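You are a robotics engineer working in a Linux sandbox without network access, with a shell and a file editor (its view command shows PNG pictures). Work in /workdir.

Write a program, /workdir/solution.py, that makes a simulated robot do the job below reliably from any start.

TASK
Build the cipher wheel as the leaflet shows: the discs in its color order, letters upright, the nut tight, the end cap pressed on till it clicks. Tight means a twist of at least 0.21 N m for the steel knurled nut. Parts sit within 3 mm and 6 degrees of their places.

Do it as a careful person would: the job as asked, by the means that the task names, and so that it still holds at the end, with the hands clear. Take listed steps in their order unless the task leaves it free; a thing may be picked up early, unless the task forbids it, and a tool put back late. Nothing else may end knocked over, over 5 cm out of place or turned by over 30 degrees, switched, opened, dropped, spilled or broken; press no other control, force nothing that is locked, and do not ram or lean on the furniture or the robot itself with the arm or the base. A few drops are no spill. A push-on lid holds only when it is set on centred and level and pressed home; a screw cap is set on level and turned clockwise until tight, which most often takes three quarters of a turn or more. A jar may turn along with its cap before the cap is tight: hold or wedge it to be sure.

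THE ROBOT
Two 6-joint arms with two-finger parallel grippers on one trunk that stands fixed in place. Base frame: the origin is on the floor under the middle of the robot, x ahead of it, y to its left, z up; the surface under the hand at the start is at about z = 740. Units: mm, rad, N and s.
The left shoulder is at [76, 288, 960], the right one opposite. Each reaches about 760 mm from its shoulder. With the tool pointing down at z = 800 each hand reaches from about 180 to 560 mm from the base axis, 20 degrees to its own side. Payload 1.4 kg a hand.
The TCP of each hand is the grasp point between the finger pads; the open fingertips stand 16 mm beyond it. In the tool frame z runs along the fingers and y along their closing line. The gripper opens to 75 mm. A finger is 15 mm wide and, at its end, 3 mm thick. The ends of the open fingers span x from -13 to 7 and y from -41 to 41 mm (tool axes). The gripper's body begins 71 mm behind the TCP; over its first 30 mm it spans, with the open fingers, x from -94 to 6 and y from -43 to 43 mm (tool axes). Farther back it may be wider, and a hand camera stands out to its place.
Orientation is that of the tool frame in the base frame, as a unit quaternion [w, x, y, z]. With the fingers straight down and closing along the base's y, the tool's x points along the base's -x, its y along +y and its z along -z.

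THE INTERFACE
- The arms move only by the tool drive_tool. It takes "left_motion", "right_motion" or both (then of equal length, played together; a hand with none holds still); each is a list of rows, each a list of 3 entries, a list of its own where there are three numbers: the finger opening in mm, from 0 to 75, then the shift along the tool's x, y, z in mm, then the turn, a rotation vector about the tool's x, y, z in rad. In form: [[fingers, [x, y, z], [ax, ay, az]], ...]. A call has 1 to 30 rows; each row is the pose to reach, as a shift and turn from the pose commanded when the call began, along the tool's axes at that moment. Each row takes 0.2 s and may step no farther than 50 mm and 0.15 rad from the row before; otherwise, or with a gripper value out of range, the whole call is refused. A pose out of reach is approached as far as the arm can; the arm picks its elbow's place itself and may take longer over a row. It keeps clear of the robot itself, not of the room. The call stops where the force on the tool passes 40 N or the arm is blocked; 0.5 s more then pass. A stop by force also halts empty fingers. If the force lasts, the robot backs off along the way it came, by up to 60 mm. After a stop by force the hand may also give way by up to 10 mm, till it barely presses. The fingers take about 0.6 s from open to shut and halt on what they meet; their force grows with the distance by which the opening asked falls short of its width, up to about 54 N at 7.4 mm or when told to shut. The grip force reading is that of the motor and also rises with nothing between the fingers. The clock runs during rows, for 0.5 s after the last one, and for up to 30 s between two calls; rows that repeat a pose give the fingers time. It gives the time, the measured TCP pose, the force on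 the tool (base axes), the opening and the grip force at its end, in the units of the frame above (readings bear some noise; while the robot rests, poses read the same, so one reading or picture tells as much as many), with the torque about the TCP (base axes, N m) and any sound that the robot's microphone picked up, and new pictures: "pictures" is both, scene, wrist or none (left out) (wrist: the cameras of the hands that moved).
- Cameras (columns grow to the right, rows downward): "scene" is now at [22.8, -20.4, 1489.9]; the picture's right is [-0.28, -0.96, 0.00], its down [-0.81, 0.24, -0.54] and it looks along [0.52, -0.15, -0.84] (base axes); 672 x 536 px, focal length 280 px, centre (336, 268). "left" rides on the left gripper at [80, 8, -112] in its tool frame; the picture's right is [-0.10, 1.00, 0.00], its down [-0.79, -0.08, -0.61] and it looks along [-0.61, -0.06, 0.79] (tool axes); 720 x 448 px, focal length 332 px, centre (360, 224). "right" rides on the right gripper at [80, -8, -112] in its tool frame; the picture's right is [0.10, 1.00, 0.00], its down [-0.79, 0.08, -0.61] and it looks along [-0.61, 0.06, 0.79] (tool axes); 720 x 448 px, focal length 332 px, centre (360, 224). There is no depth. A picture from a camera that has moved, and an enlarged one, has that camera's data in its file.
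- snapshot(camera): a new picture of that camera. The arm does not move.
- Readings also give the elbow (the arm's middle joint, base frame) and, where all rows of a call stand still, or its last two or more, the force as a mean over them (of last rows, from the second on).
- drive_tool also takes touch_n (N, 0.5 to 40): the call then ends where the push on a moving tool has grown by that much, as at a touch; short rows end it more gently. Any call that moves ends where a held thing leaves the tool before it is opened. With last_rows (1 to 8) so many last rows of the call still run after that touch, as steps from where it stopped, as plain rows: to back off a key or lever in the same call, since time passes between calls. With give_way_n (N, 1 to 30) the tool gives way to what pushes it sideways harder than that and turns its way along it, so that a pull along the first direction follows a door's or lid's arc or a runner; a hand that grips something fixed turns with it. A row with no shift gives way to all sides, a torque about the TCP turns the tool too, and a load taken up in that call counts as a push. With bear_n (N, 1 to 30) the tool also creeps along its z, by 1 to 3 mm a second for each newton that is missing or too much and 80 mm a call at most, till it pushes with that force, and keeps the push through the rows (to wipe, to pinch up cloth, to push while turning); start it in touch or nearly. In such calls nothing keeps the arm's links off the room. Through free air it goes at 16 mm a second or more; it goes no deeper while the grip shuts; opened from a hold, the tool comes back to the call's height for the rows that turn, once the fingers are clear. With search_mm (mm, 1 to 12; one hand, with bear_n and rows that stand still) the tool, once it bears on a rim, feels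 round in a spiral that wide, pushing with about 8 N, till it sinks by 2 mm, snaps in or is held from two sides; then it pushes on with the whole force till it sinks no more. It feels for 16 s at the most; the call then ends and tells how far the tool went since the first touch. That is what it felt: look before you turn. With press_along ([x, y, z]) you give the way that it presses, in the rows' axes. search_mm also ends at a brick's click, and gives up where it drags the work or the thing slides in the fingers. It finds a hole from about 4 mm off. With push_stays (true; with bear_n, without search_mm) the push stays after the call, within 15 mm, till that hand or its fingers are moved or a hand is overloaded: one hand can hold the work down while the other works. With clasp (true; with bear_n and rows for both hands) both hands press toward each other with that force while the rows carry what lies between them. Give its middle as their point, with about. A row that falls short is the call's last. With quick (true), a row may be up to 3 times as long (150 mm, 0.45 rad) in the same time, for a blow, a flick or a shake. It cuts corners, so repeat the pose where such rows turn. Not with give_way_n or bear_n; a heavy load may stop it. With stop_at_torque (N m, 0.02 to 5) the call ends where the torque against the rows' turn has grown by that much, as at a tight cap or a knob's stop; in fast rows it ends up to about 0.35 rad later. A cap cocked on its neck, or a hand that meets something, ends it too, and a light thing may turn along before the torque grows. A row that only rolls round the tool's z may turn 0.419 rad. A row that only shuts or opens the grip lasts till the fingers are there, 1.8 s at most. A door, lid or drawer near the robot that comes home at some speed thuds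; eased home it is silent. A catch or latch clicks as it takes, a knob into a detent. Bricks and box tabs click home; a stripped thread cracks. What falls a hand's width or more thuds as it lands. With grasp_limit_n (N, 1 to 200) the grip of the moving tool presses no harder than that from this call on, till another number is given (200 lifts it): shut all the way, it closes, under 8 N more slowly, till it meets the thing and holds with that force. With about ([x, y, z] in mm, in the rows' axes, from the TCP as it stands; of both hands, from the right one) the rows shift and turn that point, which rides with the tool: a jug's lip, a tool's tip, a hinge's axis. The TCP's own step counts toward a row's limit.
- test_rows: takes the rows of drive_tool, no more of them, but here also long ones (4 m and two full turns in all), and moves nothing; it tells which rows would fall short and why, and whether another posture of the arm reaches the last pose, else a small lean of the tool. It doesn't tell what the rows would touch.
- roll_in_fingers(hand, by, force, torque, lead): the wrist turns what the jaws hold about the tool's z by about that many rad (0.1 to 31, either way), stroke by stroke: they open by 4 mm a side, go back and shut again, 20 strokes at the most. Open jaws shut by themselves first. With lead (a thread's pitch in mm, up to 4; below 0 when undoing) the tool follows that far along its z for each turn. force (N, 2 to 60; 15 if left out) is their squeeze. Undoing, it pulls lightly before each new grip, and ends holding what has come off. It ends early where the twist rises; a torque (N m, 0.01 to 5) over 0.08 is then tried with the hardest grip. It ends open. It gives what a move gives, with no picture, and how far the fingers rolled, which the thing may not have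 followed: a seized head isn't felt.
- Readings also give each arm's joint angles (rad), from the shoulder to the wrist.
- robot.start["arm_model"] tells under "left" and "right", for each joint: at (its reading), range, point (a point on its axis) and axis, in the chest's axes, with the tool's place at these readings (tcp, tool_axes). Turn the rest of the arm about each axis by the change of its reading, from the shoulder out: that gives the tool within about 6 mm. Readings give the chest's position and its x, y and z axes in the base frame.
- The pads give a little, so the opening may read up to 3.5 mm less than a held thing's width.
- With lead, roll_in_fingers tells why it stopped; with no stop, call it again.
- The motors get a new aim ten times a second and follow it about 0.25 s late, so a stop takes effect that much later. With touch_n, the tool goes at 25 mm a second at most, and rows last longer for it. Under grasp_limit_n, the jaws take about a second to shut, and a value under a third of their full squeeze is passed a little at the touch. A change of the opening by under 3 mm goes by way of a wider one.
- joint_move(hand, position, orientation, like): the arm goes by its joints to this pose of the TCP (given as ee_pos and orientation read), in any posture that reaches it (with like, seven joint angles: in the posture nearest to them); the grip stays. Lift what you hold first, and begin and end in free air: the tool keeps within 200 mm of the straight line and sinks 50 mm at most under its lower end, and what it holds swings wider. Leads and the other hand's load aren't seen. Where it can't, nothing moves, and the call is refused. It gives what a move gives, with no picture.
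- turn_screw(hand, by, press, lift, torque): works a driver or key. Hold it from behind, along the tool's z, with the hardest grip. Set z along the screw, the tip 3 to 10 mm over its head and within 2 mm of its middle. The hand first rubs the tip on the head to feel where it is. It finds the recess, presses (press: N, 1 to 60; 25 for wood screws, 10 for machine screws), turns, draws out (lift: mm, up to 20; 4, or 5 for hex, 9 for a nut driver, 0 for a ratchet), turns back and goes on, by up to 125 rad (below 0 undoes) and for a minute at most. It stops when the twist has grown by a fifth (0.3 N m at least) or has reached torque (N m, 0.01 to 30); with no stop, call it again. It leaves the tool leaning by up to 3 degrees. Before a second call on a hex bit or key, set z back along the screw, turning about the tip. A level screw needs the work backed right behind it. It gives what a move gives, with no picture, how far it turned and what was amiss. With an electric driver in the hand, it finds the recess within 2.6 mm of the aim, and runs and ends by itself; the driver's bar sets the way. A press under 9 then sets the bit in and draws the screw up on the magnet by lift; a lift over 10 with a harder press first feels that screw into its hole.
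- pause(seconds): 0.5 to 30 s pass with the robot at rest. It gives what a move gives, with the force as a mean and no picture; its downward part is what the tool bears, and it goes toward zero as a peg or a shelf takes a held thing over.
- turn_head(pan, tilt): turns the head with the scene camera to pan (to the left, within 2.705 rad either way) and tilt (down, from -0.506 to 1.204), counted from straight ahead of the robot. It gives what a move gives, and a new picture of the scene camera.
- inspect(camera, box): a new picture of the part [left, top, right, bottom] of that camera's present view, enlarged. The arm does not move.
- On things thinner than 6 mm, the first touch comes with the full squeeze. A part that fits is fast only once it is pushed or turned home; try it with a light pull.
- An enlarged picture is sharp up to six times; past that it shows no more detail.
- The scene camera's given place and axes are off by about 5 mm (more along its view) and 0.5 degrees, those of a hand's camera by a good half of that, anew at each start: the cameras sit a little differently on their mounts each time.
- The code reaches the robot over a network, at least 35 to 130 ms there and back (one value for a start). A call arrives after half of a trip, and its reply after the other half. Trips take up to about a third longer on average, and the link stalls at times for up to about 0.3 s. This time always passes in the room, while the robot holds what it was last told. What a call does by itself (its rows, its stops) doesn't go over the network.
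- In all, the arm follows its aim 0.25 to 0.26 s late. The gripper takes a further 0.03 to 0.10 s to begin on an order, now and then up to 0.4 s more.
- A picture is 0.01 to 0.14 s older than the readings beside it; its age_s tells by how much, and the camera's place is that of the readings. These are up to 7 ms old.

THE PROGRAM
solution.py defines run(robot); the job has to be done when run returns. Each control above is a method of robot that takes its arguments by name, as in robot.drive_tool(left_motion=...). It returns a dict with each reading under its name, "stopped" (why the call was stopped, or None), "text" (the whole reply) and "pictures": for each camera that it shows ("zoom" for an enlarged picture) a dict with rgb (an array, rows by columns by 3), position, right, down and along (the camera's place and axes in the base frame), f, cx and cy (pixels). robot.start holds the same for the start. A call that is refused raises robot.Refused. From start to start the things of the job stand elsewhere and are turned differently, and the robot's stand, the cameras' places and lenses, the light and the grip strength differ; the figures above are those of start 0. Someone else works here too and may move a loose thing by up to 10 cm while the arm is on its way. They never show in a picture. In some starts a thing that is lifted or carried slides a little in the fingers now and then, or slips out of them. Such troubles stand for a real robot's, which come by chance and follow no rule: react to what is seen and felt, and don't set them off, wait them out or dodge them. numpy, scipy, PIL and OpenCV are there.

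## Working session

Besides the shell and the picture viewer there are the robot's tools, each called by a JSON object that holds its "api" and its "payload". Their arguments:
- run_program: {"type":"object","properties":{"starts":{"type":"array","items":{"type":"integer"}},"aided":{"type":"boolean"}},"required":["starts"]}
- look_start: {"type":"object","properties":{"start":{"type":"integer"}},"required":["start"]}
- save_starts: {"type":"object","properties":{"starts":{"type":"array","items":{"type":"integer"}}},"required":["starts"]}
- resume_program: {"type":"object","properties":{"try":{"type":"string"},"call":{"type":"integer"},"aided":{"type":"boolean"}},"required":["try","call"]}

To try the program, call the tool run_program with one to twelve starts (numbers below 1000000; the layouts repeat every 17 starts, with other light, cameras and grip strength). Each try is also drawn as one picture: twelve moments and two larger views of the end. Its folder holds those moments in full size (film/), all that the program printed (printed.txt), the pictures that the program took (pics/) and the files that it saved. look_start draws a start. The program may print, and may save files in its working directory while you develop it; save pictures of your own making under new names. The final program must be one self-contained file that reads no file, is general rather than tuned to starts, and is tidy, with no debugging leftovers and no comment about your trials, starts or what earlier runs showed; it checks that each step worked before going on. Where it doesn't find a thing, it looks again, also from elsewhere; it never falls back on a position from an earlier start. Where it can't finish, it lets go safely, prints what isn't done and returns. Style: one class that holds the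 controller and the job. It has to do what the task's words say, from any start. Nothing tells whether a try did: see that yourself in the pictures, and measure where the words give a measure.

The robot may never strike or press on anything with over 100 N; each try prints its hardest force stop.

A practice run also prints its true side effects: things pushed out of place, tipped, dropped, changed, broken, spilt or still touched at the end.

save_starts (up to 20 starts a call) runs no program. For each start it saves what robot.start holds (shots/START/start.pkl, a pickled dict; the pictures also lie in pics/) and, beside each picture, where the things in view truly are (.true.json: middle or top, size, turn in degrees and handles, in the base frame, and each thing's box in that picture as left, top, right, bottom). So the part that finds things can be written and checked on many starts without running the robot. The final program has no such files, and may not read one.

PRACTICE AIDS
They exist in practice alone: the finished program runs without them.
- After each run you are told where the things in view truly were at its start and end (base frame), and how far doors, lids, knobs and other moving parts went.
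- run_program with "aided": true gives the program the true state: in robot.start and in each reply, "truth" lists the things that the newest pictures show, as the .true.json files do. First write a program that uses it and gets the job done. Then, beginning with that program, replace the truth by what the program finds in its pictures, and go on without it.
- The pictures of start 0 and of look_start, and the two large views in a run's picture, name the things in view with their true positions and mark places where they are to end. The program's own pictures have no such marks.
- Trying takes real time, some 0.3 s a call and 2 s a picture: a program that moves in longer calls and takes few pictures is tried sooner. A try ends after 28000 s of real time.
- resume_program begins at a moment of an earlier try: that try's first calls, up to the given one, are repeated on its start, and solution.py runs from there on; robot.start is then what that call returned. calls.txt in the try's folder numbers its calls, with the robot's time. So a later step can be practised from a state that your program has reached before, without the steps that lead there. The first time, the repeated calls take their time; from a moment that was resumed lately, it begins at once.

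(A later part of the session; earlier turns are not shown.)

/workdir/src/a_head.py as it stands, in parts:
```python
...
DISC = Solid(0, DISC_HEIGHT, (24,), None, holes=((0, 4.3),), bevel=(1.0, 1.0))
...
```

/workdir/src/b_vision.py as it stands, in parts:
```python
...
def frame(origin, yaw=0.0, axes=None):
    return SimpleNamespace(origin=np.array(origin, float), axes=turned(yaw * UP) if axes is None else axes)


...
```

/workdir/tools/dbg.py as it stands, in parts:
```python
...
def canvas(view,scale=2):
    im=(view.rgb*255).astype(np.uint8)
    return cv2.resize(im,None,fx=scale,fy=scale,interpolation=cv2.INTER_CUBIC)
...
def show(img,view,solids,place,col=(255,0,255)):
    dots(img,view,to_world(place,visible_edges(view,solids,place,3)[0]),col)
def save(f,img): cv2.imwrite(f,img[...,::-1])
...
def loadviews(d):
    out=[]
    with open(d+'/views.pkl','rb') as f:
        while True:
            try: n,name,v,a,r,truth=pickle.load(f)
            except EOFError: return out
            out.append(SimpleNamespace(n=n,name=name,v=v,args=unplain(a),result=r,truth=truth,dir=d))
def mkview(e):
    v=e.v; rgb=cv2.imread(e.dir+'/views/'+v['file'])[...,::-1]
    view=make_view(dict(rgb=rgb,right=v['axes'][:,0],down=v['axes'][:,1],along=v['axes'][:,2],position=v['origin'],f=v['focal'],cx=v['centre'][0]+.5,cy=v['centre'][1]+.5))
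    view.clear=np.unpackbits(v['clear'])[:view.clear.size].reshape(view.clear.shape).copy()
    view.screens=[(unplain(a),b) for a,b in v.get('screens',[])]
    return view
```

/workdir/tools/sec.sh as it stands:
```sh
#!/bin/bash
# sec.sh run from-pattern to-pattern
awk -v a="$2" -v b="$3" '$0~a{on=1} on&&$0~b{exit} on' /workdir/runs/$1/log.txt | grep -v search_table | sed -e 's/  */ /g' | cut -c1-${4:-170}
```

{"api": "run_program", "payload": {"starts": [110,111,112,113,114,115,116,117,118], "aided": true}}

```text
start 110: the program ran to its end; ended at 562 s after 261 calls; force stops 0; side effects: none; picture: runs/033_start110/film.png
truly, at the start (base frame, mm): green iron foot middle [567.0, -45.0, 810.0], turned -52.0 degrees; blue cipher disc middle [373.0, -86.0, 746.0], turned 165.0 degrees; yellow cipher disc middle [587.0, 189.0, 746.0], turned 124.0 degrees; red cipher disc middle [410.0, -182.0, 746.0], turned 79.0 degrees; white cipher disc middle [412.0, -260.0, 746.0], turned -95.0 degrees; purple cipher disc middle [612.0, 75.0, 746.0], turned 151.0 degrees; orange cipher disc middle [493.0, -217.0, 746.0], turned 103.0 degrees; teal cipher disc middle [424.0, 87.0, 746.0], turned -13.0 degrees; brass post middle [606.0, -164.0, 799.0], turned 71.0 degrees; brass post middle [590.0, -209.0, 799.0], turned 71.0 degrees; maple bridge middle [453.0, -83.0, 745.0], turned -101.0 degrees; steel knurled nut middle [518.0, 60.0, 747.0], turned -94.0 degrees; white end cap middle [441.0, 145.0, 750.0], turned -76.0 degrees; red stamp handle middle [410.0, 420.0, 768.0], turned -90.0 degrees; letter block middle [425.0, 550.0, 756.0], turned -90.0 degrees; cipher leaflet middle [481.0, -538.0, 873.0], turned -89.0 degrees
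truly, at the end (base frame, mm): green iron foot middle [428.0, -36.0, 810.0], turned -51.0 degrees; blue cipher disc middle [428.0, -36.0, 763.0], turned 161.0 degrees; yellow cipher disc middle [428.0, -36.0, 775.0], turned 101.0 degrees; red cipher disc middle [428.0, -36.0, 787.0], turned 83.0 degrees; white cipher disc middle [428.0, -36.0, 799.0], turned -109.0 degrees; purple cipher disc middle [428.0, -36.0, 811.0], turned 117.0 degrees; orange cipher disc middle [428.0, -36.0, 823.0], turned 119.0 degrees; teal cipher disc middle [428.0, -36.0, 835.0], turned -17.0 degrees; brass post middle [403.0, -5.0, 800.0], turned 2.0 degrees; brass post middle [453.0, -67.0, 800.0], turned -169.0 degrees; maple bridge middle [428.0, -36.0, 848.0], turned 128.0 degrees; steel knurled nut middle [428.0, -36.0, 860.0], turned -157.0 degrees; white end cap middle [428.0, -36.0, 881.0], turned -79.0 degrees; red stamp handle middle [410.0, 420.0, 768.0], turned -90.0 degrees; letter block middle [425.0, 550.0, 756.0], turned -90.0 degrees; cipher leaflet middle [481.0, -538.0, 873.0], turned -89.0 degrees
truly, parts that move: hole punch lever turns from 0 (shut) to 27 (open) degrees: -0 at the start, -0 to -0 on the way, -0 at the end; crayon case lid turns from 0 (shut) to 115 (open) degrees: -0 at the start, -0 to -0 on the way, -0 at the end
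The cipher wheel is built.

start 111: the program ran to its end; ended at 538 s after 243 calls; force stops 0; side effects: none; picture: runs/033_start111/film.png
truly, at the start (base frame, mm): green iron foot middle [477.0, 2.0, 810.0], turned 8.0 degrees; blue cipher disc middle [272.0, -180.0, 746.0], turned -93.0 degrees; yellow cipher disc middle [518.0, 212.0, 746.0], turned 65.0 degrees; red cipher disc middle [301.0, 163.0, 746.0], turned -120.0 degrees; white cipher disc middle [344.0, -171.0, 746.0], turned -86.0 degrees; purple cipher disc middle [519.0, 104.0, 746.0], turned -124.0 degrees; orange cipher disc middle [338.0, -84.0, 746.0], turned -169.0 degrees; teal cipher disc middle [374.0, 249.0, 746.0], turned 89.0 degrees; brass post middle [427.0, -119.0, 799.0], turned 80.0 degrees; brass post middle [419.0, -166.0, 799.0], turned 80.0 degrees; maple bridge middle [434.0, 147.0, 745.0], turned -98.0 degrees; steel knurled nut middle [264.0, 267.0, 747.0], turned 167.0 degrees; white end cap middle [492.0, 325.0, 750.0], turned 76.0 degrees; brass thumb nut middle [375.0, 344.0, 747.0], turned 90.0 degrees; brass thumb nut middle [355.0, 398.0, 747.0], turned 90.0 degrees; letter block middle [430.0, 390.0, 756.0], turned -87.0 degrees
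truly, at the end (base frame, mm): green iron foot middle [353.0, 2.0, 810.0], turned 7.0 degrees; blue cipher disc middle [353.0, 2.0, 763.0], turned -48.0 degrees; yellow cipher disc middle [353.0, 2.0, 775.0], turned 39.0 degrees; red cipher disc middle [353.0, 2.0, 787.0], turned -118.0 degrees; white cipher disc middle [353.0, 2.0, 799.0], turned -91.0 degrees; purple cipher disc middle [353.0, 2.0, 811.0], turned -130.0 degrees; orange cipher disc middle [353.0, 2.0, 823.0], turned 177.0 degrees; teal cipher disc middle [353.0, 2.0, 835.0], turned 64.0 degrees; brass post middle [393.0, 6.0, 800.0], turned 62.0 degrees; brass post middle [314.0, -3.0, 800.0], turned 44.0 degrees; maple bridge middle [353.0, 2.0, 848.0], turned 6.0 degrees; steel knurled nut middle [353.0, 2.0, 860.0], turned 130.0 degrees; white end cap middle [353.0, 2.0, 881.0], turned 60.0 degrees; red stamp handle middle [310.0, 520.0, 768.0], turned -90.0 degrees; cipher leaflet middle [400.0, -438.0, 873.0], turned -91.0 degrees; brass thumb nut middle [355.0, 398.0, 747.0], turned 90.0 degrees
truly, parts that move: crayon case lid turns from 0 (shut) to 115 (open) degrees: -0 at the start, -0 to -0 on the way, -0 at the end; hole punch lever turns from 0 (shut) to 27 (open) degrees: -0 at the start, -0 to -0 on the way, -0 at the end
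Trying to put on the blue disc: the foot is not where it was seen.
The cipher wheel is built.

start 112: the program ran to its end; ended at 553 s after 243 calls; force stops 0; side effects: none; picture: runs/033_start112/film.png
truly, at the start (base frame, mm): green iron foot middle [485.0, -5.0, 810.0], turned -90.0 degrees; blue cipher disc middle [359.0, 86.0, 746.0], turned 117.0 degrees; yellow cipher disc middle [545.0, 227.0, 746.0], turned -164.0 degrees; red cipher disc middle [440.0, 115.0, 746.0], turned -176.0 degrees; white cipher disc middle [441.0, -136.0, 746.0], turned -129.0 degrees; purple cipher disc middle [549.0, 133.0, 746.0], turned -15.0 degrees; orange cipher disc middle [366.0, -170.0, 746.0], turned -14.0 degrees; teal cipher disc middle [370.0, 179.0, 746.0], turned 170.0 degrees; brass post middle [515.0, -133.0, 799.0], turned 84.0 degrees; brass post middle [510.0, -181.0, 799.0], turned 84.0 degrees; maple bridge middle [363.0, -25.0, 745.0], turned -132.0 degrees; steel knurled nut middle [557.0, 56.0, 747.0], turned -90.0 degrees; white end cap middle [366.0, 250.0, 750.0], turned -178.0 degrees; brass thumb nut middle [425.0, 294.0, 747.0], turned 90.0 degrees; post holder middle [512.0, -157.0, 748.0], turned -96.0 degrees; brass thumb nut middle [405.0, 348.0, 747.0], turned 90.0 degrees
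truly, at the end (base frame, mm): green iron foot middle [403.0, -16.0, 810.0], turned -90.0 degrees; blue cipher disc middle [403.0, -16.0, 763.0], turned 105.0 degrees; yellow cipher disc middle [403.0, -16.0, 775.0], turned 172.0 degrees; red cipher disc middle [403.0, -16.0, 787.0], turned -179.0 degrees; white cipher disc middle [402.0, -16.0, 799.0], turned -23.0 degrees; purple cipher disc middle [403.0, -16.0, 811.0], turned -48.0 degrees; orange cipher disc middle [403.0, -16.0, 823.0], turned -55.0 degrees; teal cipher disc middle [403.0, -16.0, 835.0], turned 139.0 degrees; brass post middle [402.0, -56.0, 800.0], turned 154.0 degrees; brass post middle [403.0, 24.0, 800.0], turned 163.0 degrees; maple bridge middle [402.0, -16.0, 848.0], turned -91.0 degrees; steel knurled nut middle [403.0, -16.0, 860.0], turned -149.0 degrees; white end cap middle [403.0, -16.0, 881.0], turned 159.0 degrees; red stamp handle middle [360.0, 470.0, 768.0], turned -90.0 degrees; cipher leaflet middle [436.0, -472.0, 873.0], turned -96.0 degrees; brass thumb nut middle [405.0, 348.0, 747.0], turned 90.0 degrees
truly, parts that move: hole punch lever turns from 0 (shut) to 27 (open) degrees: -0 at the start, -0 to -0 on the way, -0 at the end; crayon case lid turns from 0 (shut) to 115 (open) degrees: -0 at the start, -0 to -0 on the way, -0 at the end
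The cipher wheel is built.

start 113: the program ran to its end; ended at 501 s after 222 calls; force stops 0; side effects: none; picture: runs/033_start113/film.png
truly, at the start (base frame, mm): green iron foot middle [391.0, -45.0, 810.0], turned -93.0 degrees; blue cipher disc middle [275.0, -270.0, 746.0], turned -146.0 degrees; yellow cipher disc middle [246.0, 156.0, 746.0], turned 6.0 degrees; red cipher disc middle [343.0, 103.0, 746.0], turned 110.0 degrees; white cipher disc middle [345.0, -164.0, 746.0], turned 97.0 degrees; purple cipher disc middle [365.0, 178.0, 746.0], turned -87.0 degrees; orange cipher disc middle [256.0, -170.0, 746.0], turned -168.0 degrees; teal cipher disc middle [455.0, 134.0, 746.0], turned 59.0 degrees; brass post middle [408.0, -199.0, 799.0], turned 88.0 degrees; brass post middle [407.0, -247.0, 799.0], turned 88.0 degrees; maple bridge middle [285.0, 0.0, 745.0], turned -87.0 degrees; steel knurled nut middle [228.0, 31.0, 747.0], turned 42.0 degrees; white end cap middle [422.0, -138.0, 750.0], turned -82.0 degrees; post holder middle [408.0, -223.0, 748.0], turned -92.0 degrees; hole punch lever middle [552.0, -350.0, 795.0], turned to -0.0 degrees (shut 0.0, open 27.0); brass thumb nut middle [325.0, 244.0, 747.0], turned 90.0 degrees
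truly, at the end (base frame, mm): green iron foot middle [389.0, -44.0, 810.0], turned -94.0 degrees; blue cipher disc middle [389.0, -44.0, 763.0], turned -121.0 degrees; yellow cipher disc middle [390.0, -44.0, 775.0], turned -19.0 degrees; red cipher disc middle [390.0, -44.0, 787.0], turned 104.0 degrees; white cipher disc middle [390.0, -44.0, 799.0], turned 52.0 degrees; purple cipher disc middle [390.0, -44.0, 811.0], turned -115.0 degrees; orange cipher disc middle [390.0, -44.0, 823.0], turned -174.0 degrees; teal cipher disc middle [390.0, -44.0, 835.0], turned 21.0 degrees; brass post middle [386.0, -84.0, 800.0], turned 151.0 degrees; brass post middle [392.0, -4.0, 800.0], turned 169.0 degrees; maple bridge middle [389.0, -44.0, 848.0], turned -94.0 degrees; steel knurled nut middle [389.0, -44.0, 860.0], turned 27.0 degrees; white end cap middle [389.0, -44.0, 881.0], turned -94.0 degrees; cipher leaflet middle [319.0, -536.0, 873.0], turned -88.0 degrees; red stamp handle middle [260.0, 420.0, 768.0], turned -90.0 degrees; letter block middle [275.0, 550.0, 756.0], turned -90.0 degrees
truly, parts that move: hole punch lever turns from 0 (shut) to 27 (open) degrees: -0 at the start, -0 to -0 on the way, -0 at the end; crayon case lid turns from 0 (shut) to 115 (open) degrees: -0 at the start, -0 to -0 on the way, -0 at the end
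The cipher wheel is built.

start 114: the program ran to its end; ended at 178 s after 88 calls; force stops 8, the hardest at 50 N; side effects: cipher leaflet is still touched; picture: runs/033_start114/film.png
truly, at the start (base frame, mm): green iron foot middle [414.0, 14.0, 810.0], turned -16.0 degrees; blue cipher disc middle [257.0, -117.0, 746.0], turned 67.0 degrees; yellow cipher disc middle [377.0, 323.0, 746.0], turned -19.0 degrees; red cipher disc middle [215.0, 298.0, 746.0], turned -163.0 degrees; white cipher disc middle [188.0, 73.0, 746.0], turned 162.0 degrees; purple cipher disc middle [408.0, 128.0, 746.0], turned -118.0 degrees; orange cipher disc middle [284.0, 131.0, 746.0], turned 18.0 degrees; teal cipher disc middle [288.0, 236.0, 746.0], turned 99.0 degrees; brass post middle [398.0, -118.0, 799.0], turned 80.0 degrees; brass post middle [390.0, -165.0, 799.0], turned 80.0 degrees; maple bridge middle [294.0, 2.0, 745.0], turned 102.0 degrees; steel knurled nut middle [217.0, 137.0, 747.0], turned 92.0 degrees; white end cap middle [224.0, 232.0, 750.0], turned -16.0 degrees; post holder middle [394.0, -141.0, 748.0], turned -100.0 degrees; brass thumb nut middle [275.0, 344.0, 747.0], turned 90.0 degrees; letter block middle [330.0, 390.0, 756.0], turned -87.0 degrees
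truly, at the end (base frame, mm): green iron foot middle [414.0, 14.0, 810.0], turned -16.0 degrees; blue cipher disc middle [414.0, 14.0, 763.0], turned 100.0 degrees; yellow cipher disc middle [414.0, 14.0, 775.0], turned -46.0 degrees; red cipher disc middle [414.0, 14.0, 787.0], turned 161.0 degrees; white cipher disc middle [188.0, 73.0, 746.0], turned 162.0 degrees; purple cipher disc middle [408.0, 128.0, 746.0], turned -118.0 degrees; orange cipher disc middle [284.0, 131.0, 746.0], turned 18.0 degrees; teal cipher disc middle [288.0, 236.0, 746.0], turned 99.0 degrees; brass post middle [398.0, -118.0, 799.0], turned 80.0 degrees; brass post middle [390.0, -165.0, 799.0], turned 80.0 degrees; maple bridge middle [294.0, 2.0, 745.0], turned 102.0 degrees; steel knurled nut middle [217.0, 137.0, 747.0], turned 92.0 degrees; white end cap middle [224.0, 232.0, 750.0], turned -16.0 degrees; cipher leaflet middle [191.0, -490.0, 898.0], turned -92.0 degrees; red stamp handle middle [210.0, 520.0, 768.0], turned -90.0 degrees; brass thumb nut middle [255.0, 398.0, 747.0], turned 90.0 degrees
truly, parts that move: crayon case lid turns from 0 (shut) to 115 (open) degrees: -0 at the start, -0 to -0 on the way, -0 at the end; hole punch lever turns from 0 (shut) to 27 (open) degrees: -0 at the start, -0 to -0 on the way, -0 at the end; embosser lever turns from 0 (shut) to 18 (open) degrees: -0 at the start, -0 to -0 on the way, -0 at the end
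Trying to put on the white disc: the white disc is not where it was seen.
Trying to put on the white disc: the right arm was stopped on its way (stopped in row 16 (right hand): the force on the tool passed its limit at 50 N (the readings are from after the stop); the commanded pose is now the measured one).
Trying to put on the white disc: the right arm was stopped on its way (stopped in row 6 (right hand): the force on the tool passed its limit at 43 N (the readings are from after the stop); the commanded pose is now the measured one).
Trying to put on the white disc: the right arm was stopped on its way (stopped in row 4 (right hand): the force on the tool passed its limit at 46 N (the readings are from after the stop); the commanded pose is now the measured one).
Trying to put on the white disc: the right arm was stopped on its way (stopped in row 3 (right hand): the force on the tool passed its limit at 40 N (the readings are from after the stop); the commanded pose is now the measured one).
Trying to put on the white disc: the right arm was stopped on its way (stopped in row 3 (right hand): the force on the tool passed its limit at 48 N (the readings are from after the stop); the commanded pose is now the measured one).
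Trying to put on the white disc: the right arm was stopped on its way (stopped in row 3 (right hand): the force on the tool passed its limit at 40 N (the readings are from after the stop); the commanded pose is now the measured one).
Trying to take the hands away: the right arm was stopped on its way (stopped in row 3 (right hand): the force on the tool passed its limit at 40 N (the readings are from after the stop); the commanded pose is now the measured one).
Trying to take the hands away: the right arm was stopped on its way (stopped in row 3 (right hand): the force on the tool passed its limit at 43 N (the readings are from after the stop); the commanded pose is now the measured one).
Not done: put on the white disc; put on the purple disc; put on the orange disc; put on the teal disc; put on the first post; put on the second post; put on the bridge; put on the nut; tighten the nut; press on the end cap.

start 115: the program ran to its end; ended at 518 s after 245 calls; force stops 0; side effects: none; picture: runs/033_start115/film.png
truly, at the start (base frame, mm): green iron foot middle [567.0, 57.0, 810.0], turned 1.0 degrees; blue cipher disc middle [423.0, 12.0, 746.0], turned -15.0 degrees; yellow cipher disc middle [433.0, 87.0, 746.0], turned -10.0 degrees; red cipher disc middle [428.0, 191.0, 746.0], turned -159.0 degrees; white cipher disc middle [460.0, -72.0, 746.0], turned -157.0 degrees; purple cipher disc middle [556.0, 191.0, 746.0], turned -111.0 degrees; orange cipher disc middle [366.0, -67.0, 746.0], turned -32.0 degrees; teal cipher disc middle [399.0, 278.0, 746.0], turned -8.0 degrees; brass post middle [553.0, -30.0, 799.0], turned 72.0 degrees; brass post middle [537.0, -75.0, 799.0], turned 72.0 degrees; maple bridge middle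 [337.0, 39.0, 745.0], turned 108.0 degrees; steel knurled nut middle [348.0, 144.0, 747.0], turned -34.0 degrees; white end cap middle [307.0, -145.0, 750.0], turned -66.0 degrees; cipher leaflet middle [426.0, -402.0, 873.0], turned -97.0 degrees; post holder middle [545.0, -52.0, 748.0], turned -108.0 degrees; brass thumb nut middle [425.0, 344.0, 747.0], turned 90.0 degrees
truly, at the end (base frame, mm): green iron foot middle [436.0, 59.0, 810.0], turned 0.0 degrees; blue cipher disc middle [436.0, 59.0, 763.0], turned -9.0 degrees; yellow cipher disc middle [436.0, 60.0, 775.0], turned -4.0 degrees; red cipher disc middle [436.0, 60.0, 787.0], turned -162.0 degrees; white cipher disc middle [437.0, 59.0, 799.0], turned -170.0 degrees; purple cipher disc middle [436.0, 59.0, 811.0], turned -136.0 degrees; orange cipher disc middle [436.0, 59.0, 823.0], turned -28.0 degrees; teal cipher disc middle [437.0, 59.0, 835.0], turned -52.0 degrees; brass post middle [396.0, 60.0, 800.0], turned 35.0 degrees; brass post middle [476.0, 59.0, 800.0], turned 53.0 degrees; maple bridge middle [436.0, 60.0, 848.0], turned 179.0 degrees; steel knurled nut middle [436.0, 60.0, 860.0], turned -96.0 degrees; white end cap middle [436.0, 59.0, 881.0], turned -49.0 degrees; cipher leaflet middle [426.0, -402.0, 873.0], turned -97.0 degrees; red stamp handle middle [360.0, 520.0, 768.0], turned -90.0 degrees; brass thumb nut middle [405.0, 398.0, 747.0], turned 90.0 degrees
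truly, parts that move: crayon case lid turns from 0 (shut) to 115 (open) degrees: -0 at the start, -0 to -0 on the way, -0 at the end; hole punch lever turns from 0 (shut) to 27 (open) degrees: -0 at the start, -0 to -0 on the way, -0 at the end
The cipher wheel is built.

start 116: the program ran to its end; ended at 544 s after 241 calls; force stops 0; side effects: none; picture: runs/033_start116/film.png
truly, at the start (base frame, mm): green iron foot middle [615.0, -14.0, 810.0], turned -20.0 degrees; blue cipher disc middle [452.0, -265.0, 746.0], turned 60.0 degrees; yellow cipher disc middle [557.0, 143.0, 746.0], turned -105.0 degrees; red cipher disc middle [398.0, 165.0, 746.0], turned -170.0 degrees; white cipher disc middle [547.0, -123.0, 746.0], turned 149.0 degrees; purple cipher disc middle [458.0, 83.0, 746.0], turned -85.0 degrees; orange cipher disc middle [459.0, -184.0, 746.0], turned -89.0 degrees; teal cipher disc middle [500.0, 14.0, 746.0], turned 2.0 degrees; brass post middle [582.0, -223.0, 799.0], turned 76.0 degrees; brass post middle [571.0, -270.0, 799.0], turned 76.0 degrees; maple bridge middle [375.0, 2.0, 745.0], turned -107.0 degrees; steel knurled nut middle [604.0, 211.0, 747.0], turned 60.0 degrees; white end cap middle [435.0, -126.0, 750.0], turned 11.0 degrees; red stamp handle middle [410.0, 420.0, 768.0], turned -90.0 degrees; letter block middle [425.0, 550.0, 756.0], turned -90.0 degrees; letter frame middle [474.0, 420.0, 765.0], turned -90.0 degrees
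truly, at the end (base frame, mm): green iron foot middle [431.0, -49.0, 810.0], turned -20.0 degrees; blue cipher disc middle [431.0, -49.0, 763.0], turned 56.0 degrees; yellow cipher disc middle [431.0, -49.0, 775.0], turned -129.0 degrees; red cipher disc middle [431.0, -49.0, 787.0], turned 167.0 degrees; white cipher disc middle [431.0, -49.0, 799.0], turned 152.0 degrees; purple cipher disc middle [431.0, -49.0, 811.0], turned -91.0 degrees; orange cipher disc middle [431.0, -49.0, 823.0], turned -84.0 degrees; teal cipher disc middle [431.0, -49.0, 835.0], turned 37.0 degrees; brass post middle [468.0, -63.0, 800.0], turned 50.0 degrees; brass post middle [393.0, -35.0, 800.0], turned 59.0 degrees; maple bridge middle [431.0, -49.0, 848.0], turned -21.0 degrees; steel knurled nut middle [431.0, -49.0, 860.0], turned -24.0 degrees; white end cap middle [431.0, -49.0, 881.0], turned -21.0 degrees; red stamp handle middle [410.0, 420.0, 768.0], turned -90.0 degrees; letter block middle [425.0, 550.0, 756.0], turned -90.0 degrees; letter frame middle [474.0, 420.0, 765.0], turned -90.0 degrees
truly, parts that move: crayon case lid turns from 0 (shut) to 115 (open) degrees: -0 at the start, -0 to -0 on the way, -0 at the end; hole punch lever turns from 0 (shut) to 27 (open) degrees: -0 at the start, -0 to -0 on the way, -0 at the end
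The cipher wheel is built.

start 117: the program ran to its end; ended at 608 s after 284 calls; force stops 0; side effects: none; picture: runs/033_start117/film.png
truly, at the start (base frame, mm): green iron foot middle [437.0, -24.0, 810.0], turned -46.0 degrees; blue cipher disc middle [262.0, -223.0, 746.0], turned 83.0 degrees; yellow cipher disc middle [460.0, 268.0, 746.0], turned -20.0 degrees; red cipher disc middle [331.0, 107.0, 746.0], turned -175.0 degrees; white cipher disc middle [351.0, -176.0, 746.0], turned -115.0 degrees; purple cipher disc middle [409.0, 110.0, 746.0], turned -63.0 degrees; orange cipher disc middle [267.0, -117.0, 746.0], turned -44.0 degrees; teal cipher disc middle [381.0, 231.0, 746.0], turned 58.0 degrees; brass post middle [438.0, -166.0, 799.0], turned 110.0 degrees; brass post middle [454.0, -211.0, 799.0], turned 110.0 degrees; maple bridge middle [244.0, -1.0, 745.0], turned -116.0 degrees; steel knurled nut middle [269.0, 112.0, 747.0], turned -174.0 degrees; white end cap middle [311.0, 222.0, 750.0], turned 4.0 degrees; brass thumb nut middle [325.0, 294.0, 747.0], turned 90.0 degrees; post holder middle [446.0, -189.0, 748.0], turned -70.0 degrees; letter block middle [380.0, 340.0, 756.0], turned -87.0 degrees
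truly, at the end (base frame, mm): green iron foot middle [437.0, -24.0, 810.0], turned -46.0 degrees; blue cipher disc middle [437.0, -24.0, 763.0], turned 134.0 degrees; yellow cipher disc middle [437.0, -24.0, 775.0], turned -42.0 degrees; red cipher disc middle [436.0, -24.0, 787.0], turned -178.0 degrees; white cipher disc middle [437.0, -24.0, 799.0], turned -106.0 degrees; purple cipher disc middle [437.0, -24.0, 811.0], turned -75.0 degrees; orange cipher disc middle [437.0, -24.0, 823.0], turned -87.0 degrees; teal cipher disc middle [436.0, -24.0, 835.0], turned 56.0 degrees; brass post middle [409.0, 5.0, 800.0], turned -137.0 degrees; brass post middle [464.0, -53.0, 800.0], turned 52.0 degrees; maple bridge middle [436.0, -24.0, 848.0], turned 133.0 degrees; steel knurled nut middle [437.0, -24.0, 860.0], turned 98.0 degrees; white end cap middle [437.0, -24.0, 881.0], turned 24.0 degrees; cipher leaflet middle [320.0, -490.0, 873.0], turned -89.0 degrees; red stamp handle middle [260.0, 470.0, 768.0], turned -90.0 degrees; brass thumb nut middle [305.0, 348.0, 747.0], turned 90.0 degrees
truly, parts that move: crayon case lid turns from 0 (shut) to 115 (open) degrees: -0 at the start, -0 to -0 on the way, -0 at the end; hole punch lever turns from 0 (shut) to 27 (open) degrees: -0 at the start, -0 to -0 on the way, -0 at the end
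The cipher wheel is built.

start 118: the program ran to its end; ended at 546 s after 232 calls; force stops 0; side effects: none; picture: runs/033_start118/film.png
truly, at the start (base frame, mm): green iron foot middle [458.0, 3.0, 810.0], turned -99.0 degrees; blue cipher disc middle [308.0, -211.0, 746.0], turned 83.0 degrees; yellow cipher disc middle [510.0, 229.0, 746.0], turned 62.0 degrees; red cipher disc middle [390.0, 202.0, 746.0], turned 152.0 degrees; white cipher disc middle [400.0, -166.0, 746.0], turned -22.0 degrees; purple cipher disc middle [481.0, 139.0, 746.0], turned -74.0 degrees; orange cipher disc middle [319.0, -130.0, 746.0], turned -25.0 degrees; teal cipher disc middle [289.0, 221.0, 746.0], turned 36.0 degrees; brass post middle [477.0, -179.0, 799.0], turned 96.0 degrees; brass post middle [483.0, -226.0, 799.0], turned 96.0 degrees; maple bridge middle [343.0, -10.0, 745.0], turned -64.0 degrees; steel knurled nut middle [345.0, 113.0, 747.0], turned 0.0 degrees; white end cap middle [267.0, 110.0, 750.0], turned -40.0 degrees; brass thumb nut middle [375.0, 294.0, 747.0], turned 90.0 degrees; post holder middle [480.0, -202.0, 748.0], turned -84.0 degrees; brass thumb nut middle [355.0, 348.0, 747.0], turned 90.0 degrees
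truly, at the end (base frame, mm): green iron foot middle [458.0, 3.0, 810.0], turned -99.0 degrees; blue cipher disc middle [459.0, 3.0, 763.0], turned 50.0 degrees; yellow cipher disc middle [458.0, 3.0, 775.0], turned 46.0 degrees; red cipher disc middle [458.0, 3.0, 787.0], turned 144.0 degrees; white cipher disc middle [458.0, 3.0, 799.0], turned 4.0 degrees; purple cipher disc middle [458.0, 3.0, 811.0], turned -70.0 degrees; orange cipher disc middle [458.0, 3.0, 823.0], turned -2.0 degrees; teal cipher disc middle [458.0, 3.0, 835.0], turned 79.0 degrees; brass post middle [465.0, 42.0, 800.0], turned 159.0 degrees; brass post middle [452.0, -36.0, 800.0], turned -156.0 degrees; maple bridge middle [458.0, 3.0, 848.0], turned -100.0 degrees; steel knurled nut middle [458.0, 3.0, 860.0], turned -70.0 degrees; white end cap middle [458.0, 3.0, 881.0], turned -82.0 degrees; red stamp handle middle [310.0, 470.0, 768.0], turned -90.0 degrees; cipher leaflet middle [396.0, -487.0, 873.0], turned -91.0 degrees; brass thumb nut middle [355.0, 348.0, 747.0], turned 90.0 degrees
truly, parts that move: crayon case lid turns from 0 (shut) to 115 (open) degrees: -0 at the start, -0 to -0 on the way, -0 at the end; hole punch lever turns from 0 (shut) to 27 (open) degrees: -0 at the start, -0 to -0 on the way, -0 at the end
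The cipher wheel is built.
```

```bash
cd /workdir && grep -n 'add white' runs/033_start114/log.txt | head -1 && tools/sec.sh 033_start114 'add white' 'END' 190 | grep -v search_table | head -70
```

```text
235: 61 135.3 == add white disc
 61 135.3 == add white disc
 61 135.3 - require foot
 61 135.3 - has_landed_well white disc
 61 135.3 - fetch white disc
 61 135.3 - require white disc
 61 135.3 plan right cost 168.2 tilt 25 take yaw 40
 61 135.3 plan right cost 41.5 tilt -30 take yaw -120
 61 135.3 plan right cost 41.7 tilt -30 take yaw -120
 61 135.3 plan right cost 41.5 tilt -30 take yaw -120
 61 135.3 plan right cost 42.4 tilt -30 take yaw -120
 61 135.3 plan right cost 41.5 tilt -30 take yaw -120
 61 135.3 plan right cost 41.6 tilt -30 take yaw -120
 61 135.3 == relay white disc
 61 135.3 plan right cost 41.5 tilt -30 take yaw -120
 61 135.3 plan right cost 41.7 tilt -30 take yaw -120
 61 135.3 plan right cost 41.5 tilt -30 take yaw -120
 61 135.3 plan right cost 42.4 tilt -30 take yaw -120
 61 135.3 plan right cost 41.5 tilt -30 take yaw -120
 61 135.3 plan right cost 41.6 tilt -30 take yaw -120
 62 140.8 drive l 14 [156.5 438. 950. ] gap 62.9 F [-0.5, -0.8, -0.5] M [-0.01, 0.0, -0.02] 
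 63 146.0 drive r 18 [ 563.3 -349.9 821.5] gap 66.1 F [-0.6, 0.1, 1.4] M [0.0, 0.01, -0.01] 
 64 146.9 drive r 2 [ 566.2 -348.3 806. ] gap 66.1 F [-1.7, -0.3, 0.4] M [0.0, 0.0, 0.01] 
 64 146.9 locate white m 0.02 q 0.12 d [-15.7 -1. -3.3] yaw 0.0 lean [-0. -0.] 0.1s
 64 146.9 locate white m 0.11 q 0.11 d [5.4 2.7 7.2] yaw 0.0 lean [0. 0.] 0.0s
 64 146.9 locate white m 0.06 q 0.08 d [ 3.4 -3.6 4.7] yaw -0.0 lean [ 0. -0.] 0.0s
 64 146.9 !! sight the white disc is not where it was seen
 64 146.9 == back_off
 65 148.1 drive r 1 [ 564.9 -348. 804.6] gap 74.1 F [0.2, -1.8, -0.7] M [0.0, 0.0, 0.0] 
 66 149.3 drive r 3 [ 564.8 -347.5 829.1] gap 74.1 F [-0.6, 0.2, -0.1] M [-0.04, -0.01, 0.02] 
 66 149.3 == survey
 67 154.3 drive r 18 [ 321.2 -384.6 1015.8] gap 70.4 F [3.2, 1.9, 3.7] M [0.06, 0.06, -0.03] stopped in row 16 (right hand): the force on the tool passed its limit at 50 N (the readings are 
 67 154.3 !! survey the right arm was stopped on its way (stopped in row 16 (right hand): the force on the tool passed its limit at 50 N (the readings are from after the stop); the commanded
 67 154.3 == back_off
 68 155.3 drive r 1 [ 321.4 -384.4 1016.9] gap 74.6 F [3.7, 1.3, 3.8] M [0.01, 0.11, -0.07] 
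 69 156.5 drive r 3 [ 311.8 -387.5 1034.9] gap 75.2 F [-0.3, 1.6, -0.5] M [-0.01, -0.01, -0.04] 
 69 156.5 == survey
 70 158.8 drive r 6 [ 210.8 -431.1 966.7] gap 75.2 F [2.6, 1.1, 5.4] M [-0.29, 0.02, -0.1] stopped in row 6 (right hand): the force on the tool passed its limit at 43 N (the readings are fro
 70 158.8 !! survey the right arm was stopped on its way (stopped in row 6 (right hand): the force on the tool passed its limit at 43 N (the readings are from after the stop); the commanded 
 70 158.8 == back_off
 71 159.6 drive r 1 [ 208.5 -431.3 967.9] gap 75.2 F [1.4, 0.9, 4.9] M [-0.06, 0.04, -0.25] 
 72 160.8 drive r 3 [ 202.7 -431.5 989.8] gap 75.2 F [0.4, 0.2, -1.2] M [0.05, 0.0, 0.0] 
 72 160.8 == survey
 73 162.4 drive r 4 [ 199.6 -432.5 970.8] gap 75.2 F [2.3, 1.7, 4.9] M [-0.33, 0.04, -0.06] stopped in row 4 (right hand): the force on the tool passed its limit at 46 N (the readings are fr
 73 162.4 !! survey the right arm was stopped on its way (stopped in row 4 (right hand): the force on the tool passed its limit at 46 N (the readings are from after the stop); the commanded 
 73 162.4 == back_off
 74 163.2 drive r 1 [ 197.1 -432.7 971.5] gap 75.2 F [0.9, 0.7, 4.2] M [-0.08, 0.04, -0.06] 
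 75 164.4 drive r 3 [ 194.1 -432.6 995. ] gap 75.2 F [-0.1, -0.2, -0.4] M [0.02, 0.04, -0.03] 
 75 164.4 == survey
 76 165.5 drive r 3 [ 182.1 -435.3 975.2] gap 75.2 F [0.4, 0.2, 0.6] M [0.02, -0.02, 0.01] stopped in row 3 (right hand): the force on the tool passed its limit at 40 N (the readings are fro
 76 165.5 !! survey the right arm was stopped on its way (stopped in row 3 (right hand): the force on the tool passed its limit at 40 N (the readings are from after the stop); the commanded 
 76 165.5 == back_off
 77 166.3 drive r 1 [ 181.8 -435.2 975.4] gap 75.2 F [-0.7, 0.2, 0.6] M [0.08, 0.0, -0.03] 
 78 167.5 drive r 3 [ 181.4 -435.6 999.6] gap 75.2 F [1.4, 1.1, 0.4] M [-0.03, 0.02, -0.02] 
 78 167.5 == survey
 79 168.8 drive r 3 [ 182.7 -443.1 970.6] gap 75.2 F [-0.4, 0.1, 1.2] M [-0.02, -0.02, -0.03] stopped in row 3 (right hand): the force on the tool passed its limit at 48 N (the readings are 
 79 168.8 !! survey the right arm was stopped on its way (stopped in row 3 (right hand): the force on the tool passed its limit at 48 N (the readings are from after the stop); the commanded 
 79 168.8 == back_off
 80 169.5 drive r 1 [ 183.3 -443.9 971.3] gap 75.2 F [1.1, -0.6, 7.1] M [-0.21, -0.04, 0.01] 
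 81 170.7 drive r 3 [ 177.9 -440.4 994.2] gap 75.2 F [0.6, -0.7, -0.1] M [0.0, 0.02, -0.03] 
 81 170.7 == survey
 82 171.9 drive r 3 [ 172.6 -440.9 975.5] gap 75.2 F [1.0, -0.2, 0.8] M [0.03, 0.02, -0.04] stopped in row 3 (right hand): the force on the tool passed its limit at 40 N (the readings are fr
 82 171.9 !! survey the right arm was stopped on its way (stopped in row 3 (right hand): the force on the tool passed its limit at 40 N (the readings are from after the stop); the commanded 
 82 171.9 == back_off
 83 172.7 drive r 1 [ 172.6 -440.9 975.5] gap 75.2 F [0.0, 0.5, 0.7] M [0.05, -0.04, 0.01] 
 84 173.8 drive r 3 [ 172.3 -440.7 999.9] gap 75.2 F [0.6, 0.8, -0.7] M [0.01, -0.01, 0.01] 
 84 173.8 == survey
 85 175.0 drive r 3 [ 167.1 -440.4 976.9] gap 75.2 F [0.4, 2.1, 0.7] M [0.0, 0.02, -0.03] stopped in row 3 (right hand): the force on the tool passed its limit at 40 N (the readings are from
 85 175.0 !! survey the right arm was stopped on its way (stopped in row 3 (right hand): the force on the tool passed its limit at 40 N (the readings are from after the stop); the commanded 
 85 175.0 == back_off
 86 175.9 drive r 1 [ 167.5 -440.2 976.9] gap 75.2 F [0.8, 0.1, 0.6] M [0.03, 0.03, -0.02] 
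```

View /workdir/runs/033_start114/film.png

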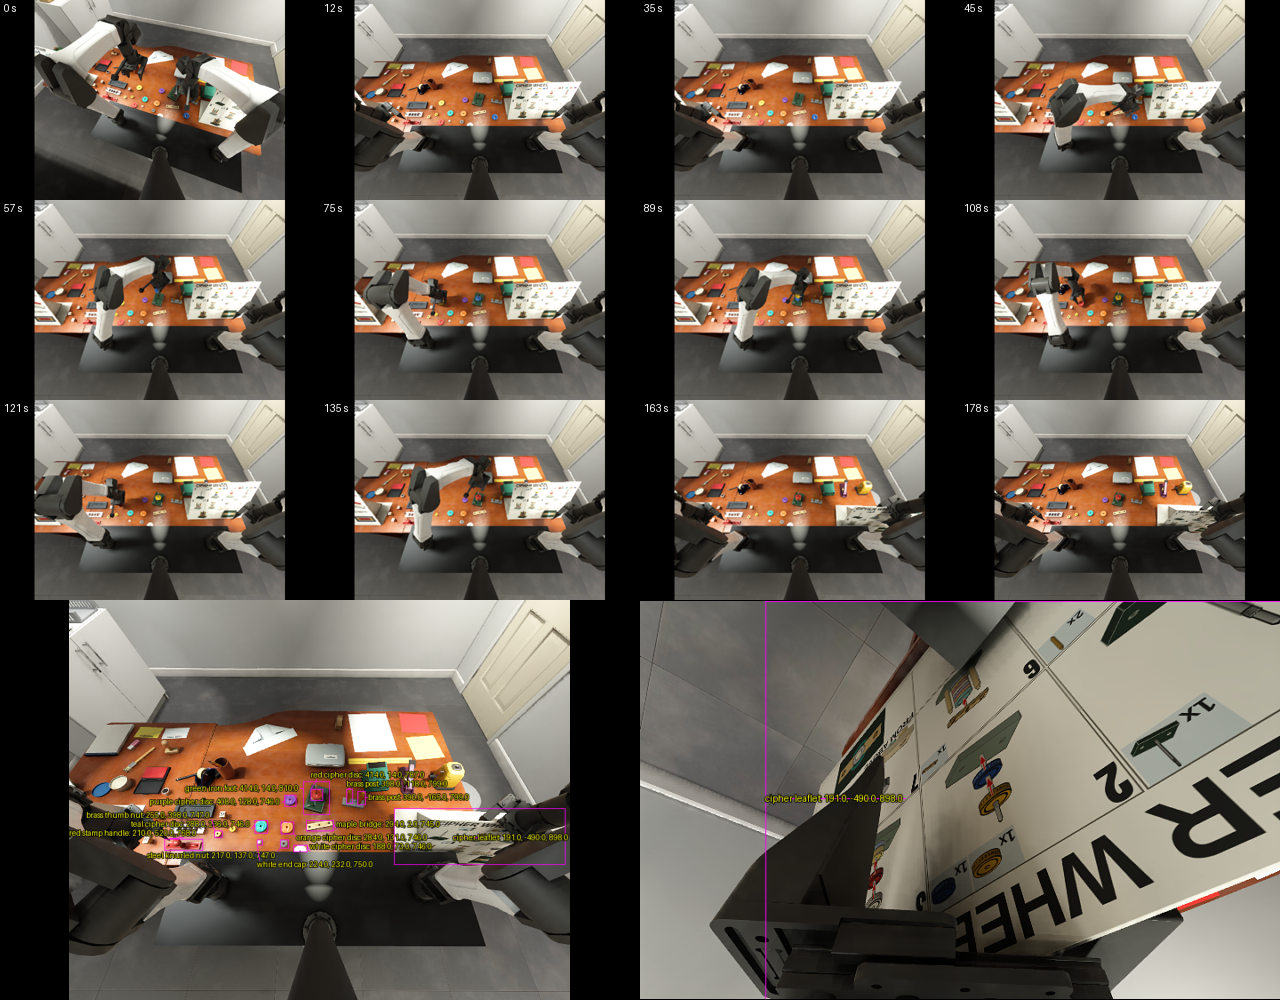

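```bash
cd /workdir && grep 'search_table' runs/033_start114/log.txt | head -50 | cut -c1-100; cat tools/replay.py; python3 - <<'EOF'
exec(open('tools/dbg.py').read())
ev=loadviews('runs/033_start114')
es=[e for e in ev if e.name=='search_table']
ims=[]
for e in es[:2]:
    v=mkview(e); im=canvas(v,1); print(im.shape)
    show(im,v,[DISC._replace(colour='white')],frame([188,73,740]))
    ims.append(im)
save('view/p1.png',np.hstack(ims))
EOF
```

```text
  6  12.0     search_table green 0.63@420,13 0.12@373,26 0.2s
  6  12.0     search_table green 0.61@420,13 0.17@514,-237 0.3s
  6  12.0     search_table grey 0.14@350,492 0.12@241,493 0.4s
  6  12.0     search_table grey 0.61@398,-144 0.07@621,-51 0.7s
  6  12.0     search_table maple 0.80@298,1 0.45@296,9 0.1s
  6  12.0     search_table maple 0.78@298,1 0.46@296,9 0.2s
  6  12.0     search_table blue  0.0s
  6  12.0     search_table blue 0.85@260,-119 0.0s
  6  12.0     search_table yellow 0.80@382,327 0.02@373,346 0.0s
  6  12.0     search_table yellow 0.19@627,-386 0.19@627,-410 0.1s
  6  12.0     search_table red 0.72@218,302 0.13@217,484 0.0s
  6  12.0     search_table red  0.0s
  6  12.0     search_table white 0.26@280,483 0.22@689,350 0.1s
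  6  12.0     search_table white 0.30@572,-346 0.21@716,42 0.1s
  6  12.0     search_table purple 0.80@413,129 0.04@403,147 0.0s
  6  12.0     search_table purple 0.81@414,129 0.03@404,110 0.0s
  6  12.0     search_table orange 0.77@287,131 0.21@212,140 0.1s
  6  12.0     search_table orange 0.81@287,132 0.17@671,-371 0.1s
  6  12.0     search_table teal 0.82@292,238 0.0s
  6  12.0     search_table teal 0.20@509,-280 0.20@510,-248 0.1s
  6  12.0     search_table steel 0.80@221,139 0.39@344,406 0.1s
  6  12.0     search_table steel 0.78@221,138 0.30@568,-395 0.1s
  6  12.0     search_table white 0.71@227,234 0.32@344,404 0.1s
  6  12.0     search_table white 0.31@572,-452 0.30@570,-395 0.1s
 13  36.5     search_table green 0.63@420,13 0.13@374,26 0.2s
 13  36.5     search_table green 0.62@420,13 0.16@523,-265 0.3s
 13  36.5     search_table grey 0.14@350,491 0.12@241,493 0.4s
 13  36.5     search_table grey 0.62@398,-144 0.07@600,-272 0.6s
 13  36.5     search_table maple 0.80@298,1 0.45@296,9 0.1s
 13  36.5     search_table maple 0.78@298,1 0.46@296,9 0.2s
 13  36.5     search_table blue  0.0s
 13  36.5     search_table blue 0.85@260,-119 0.0s
 13  36.5     search_table yellow 0.80@382,327 0.01@373,346 0.0s
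 13  36.5     search_table yellow 0.19@627,-410 0.19@627,-386 0.0s
 13  36.5     search_table red 0.72@218,302 0.13@217,484 0.1s
 13  36.5     search_table red  0.0s
 13  36.5     search_table white 0.26@280,483 0.21@689,350 0.1s
 13  36.5     search_table white 0.30@570,-349 0.21@716,42 0.1s
 13  36.5     search_table purple 0.81@414,129 0.05@404,110 0.0s
 13  36.5     search_table purple 0.81@413,129 0.04@404,110 0.0s
 13  36.5     search_table orange 0.76@287,131 0.21@212,142 0.1s
 13  36.5     search_table orange 0.80@287,132 0.17@671,-371 0.1s
 13  36.5     search_table teal 0.86@292,238 0.0s
 13  36.5     search_table teal 0.21@511,-248 0.20@509,-280 0.0s
 13  36.5     search_table steel 0.80@221,139 0.38@344,406 0.1s
 13  36.5     search_table steel 0.79@221,138 0.31@568,-395 0.1s
 13  36.5     search_table white 0.72@227,234 0.31@344,404 0.1s
 13  36.5     search_table white 0.33@558,-421 0.32@572,-453 0.1s
 64 146.9     search_table white 0.04@706,-360 0.01@707,-313 0.0s
"""replay(dir, upto, hook): runs the present program on the logged replies until call upto; returns the builder."""
exec(open('/workdir/tools/dbg.py').read())
class Done(BaseException): pass
class Replay:
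    Refused=KeyError
    def __init__(s,d,upto):
        s.log=load(d);s.upto=upto;s.n=0;s.files=sorted(f for f in glob.glob(d+'/pics/*.png') if not f.split('/')[-1].startswith('000'))
        s.start=dict(s.log[0][2],pictures={});s.asked=None
    def pic(s):
        f=s.files.pop(0);j=json.load(open(f[:-3]+'json'));j['rgb']=cv2.imread(f)[...,::-1].copy();return {f.split('_')[-1][:-4]:j}
    def __getattr__(s,name):
        def call(**kw):
            s.n+=1;s.asked=(name,kw)
            if s.n>s.upto: raise Done
            n,nm,r,k=s.log[s.n];assert nm==name,(n,nm,name)
            return dict(r,pictures=s.pic() if name in('turn_head','inspect','snapshot') or k.get('pictures')=='wrist' else {})
        return call
def replay(d,upto,hook=None):
    b=CipherWheelBuilder(Replay(d,upto))
    if 3000<=int(d.split('start')[-1])<4000: b.discs=[];b.update_models()
    if hook: hook(b)
    try: b.build()
    except Done: pass
    return b
(536, 672, 3)
(536, 672, 3)
```

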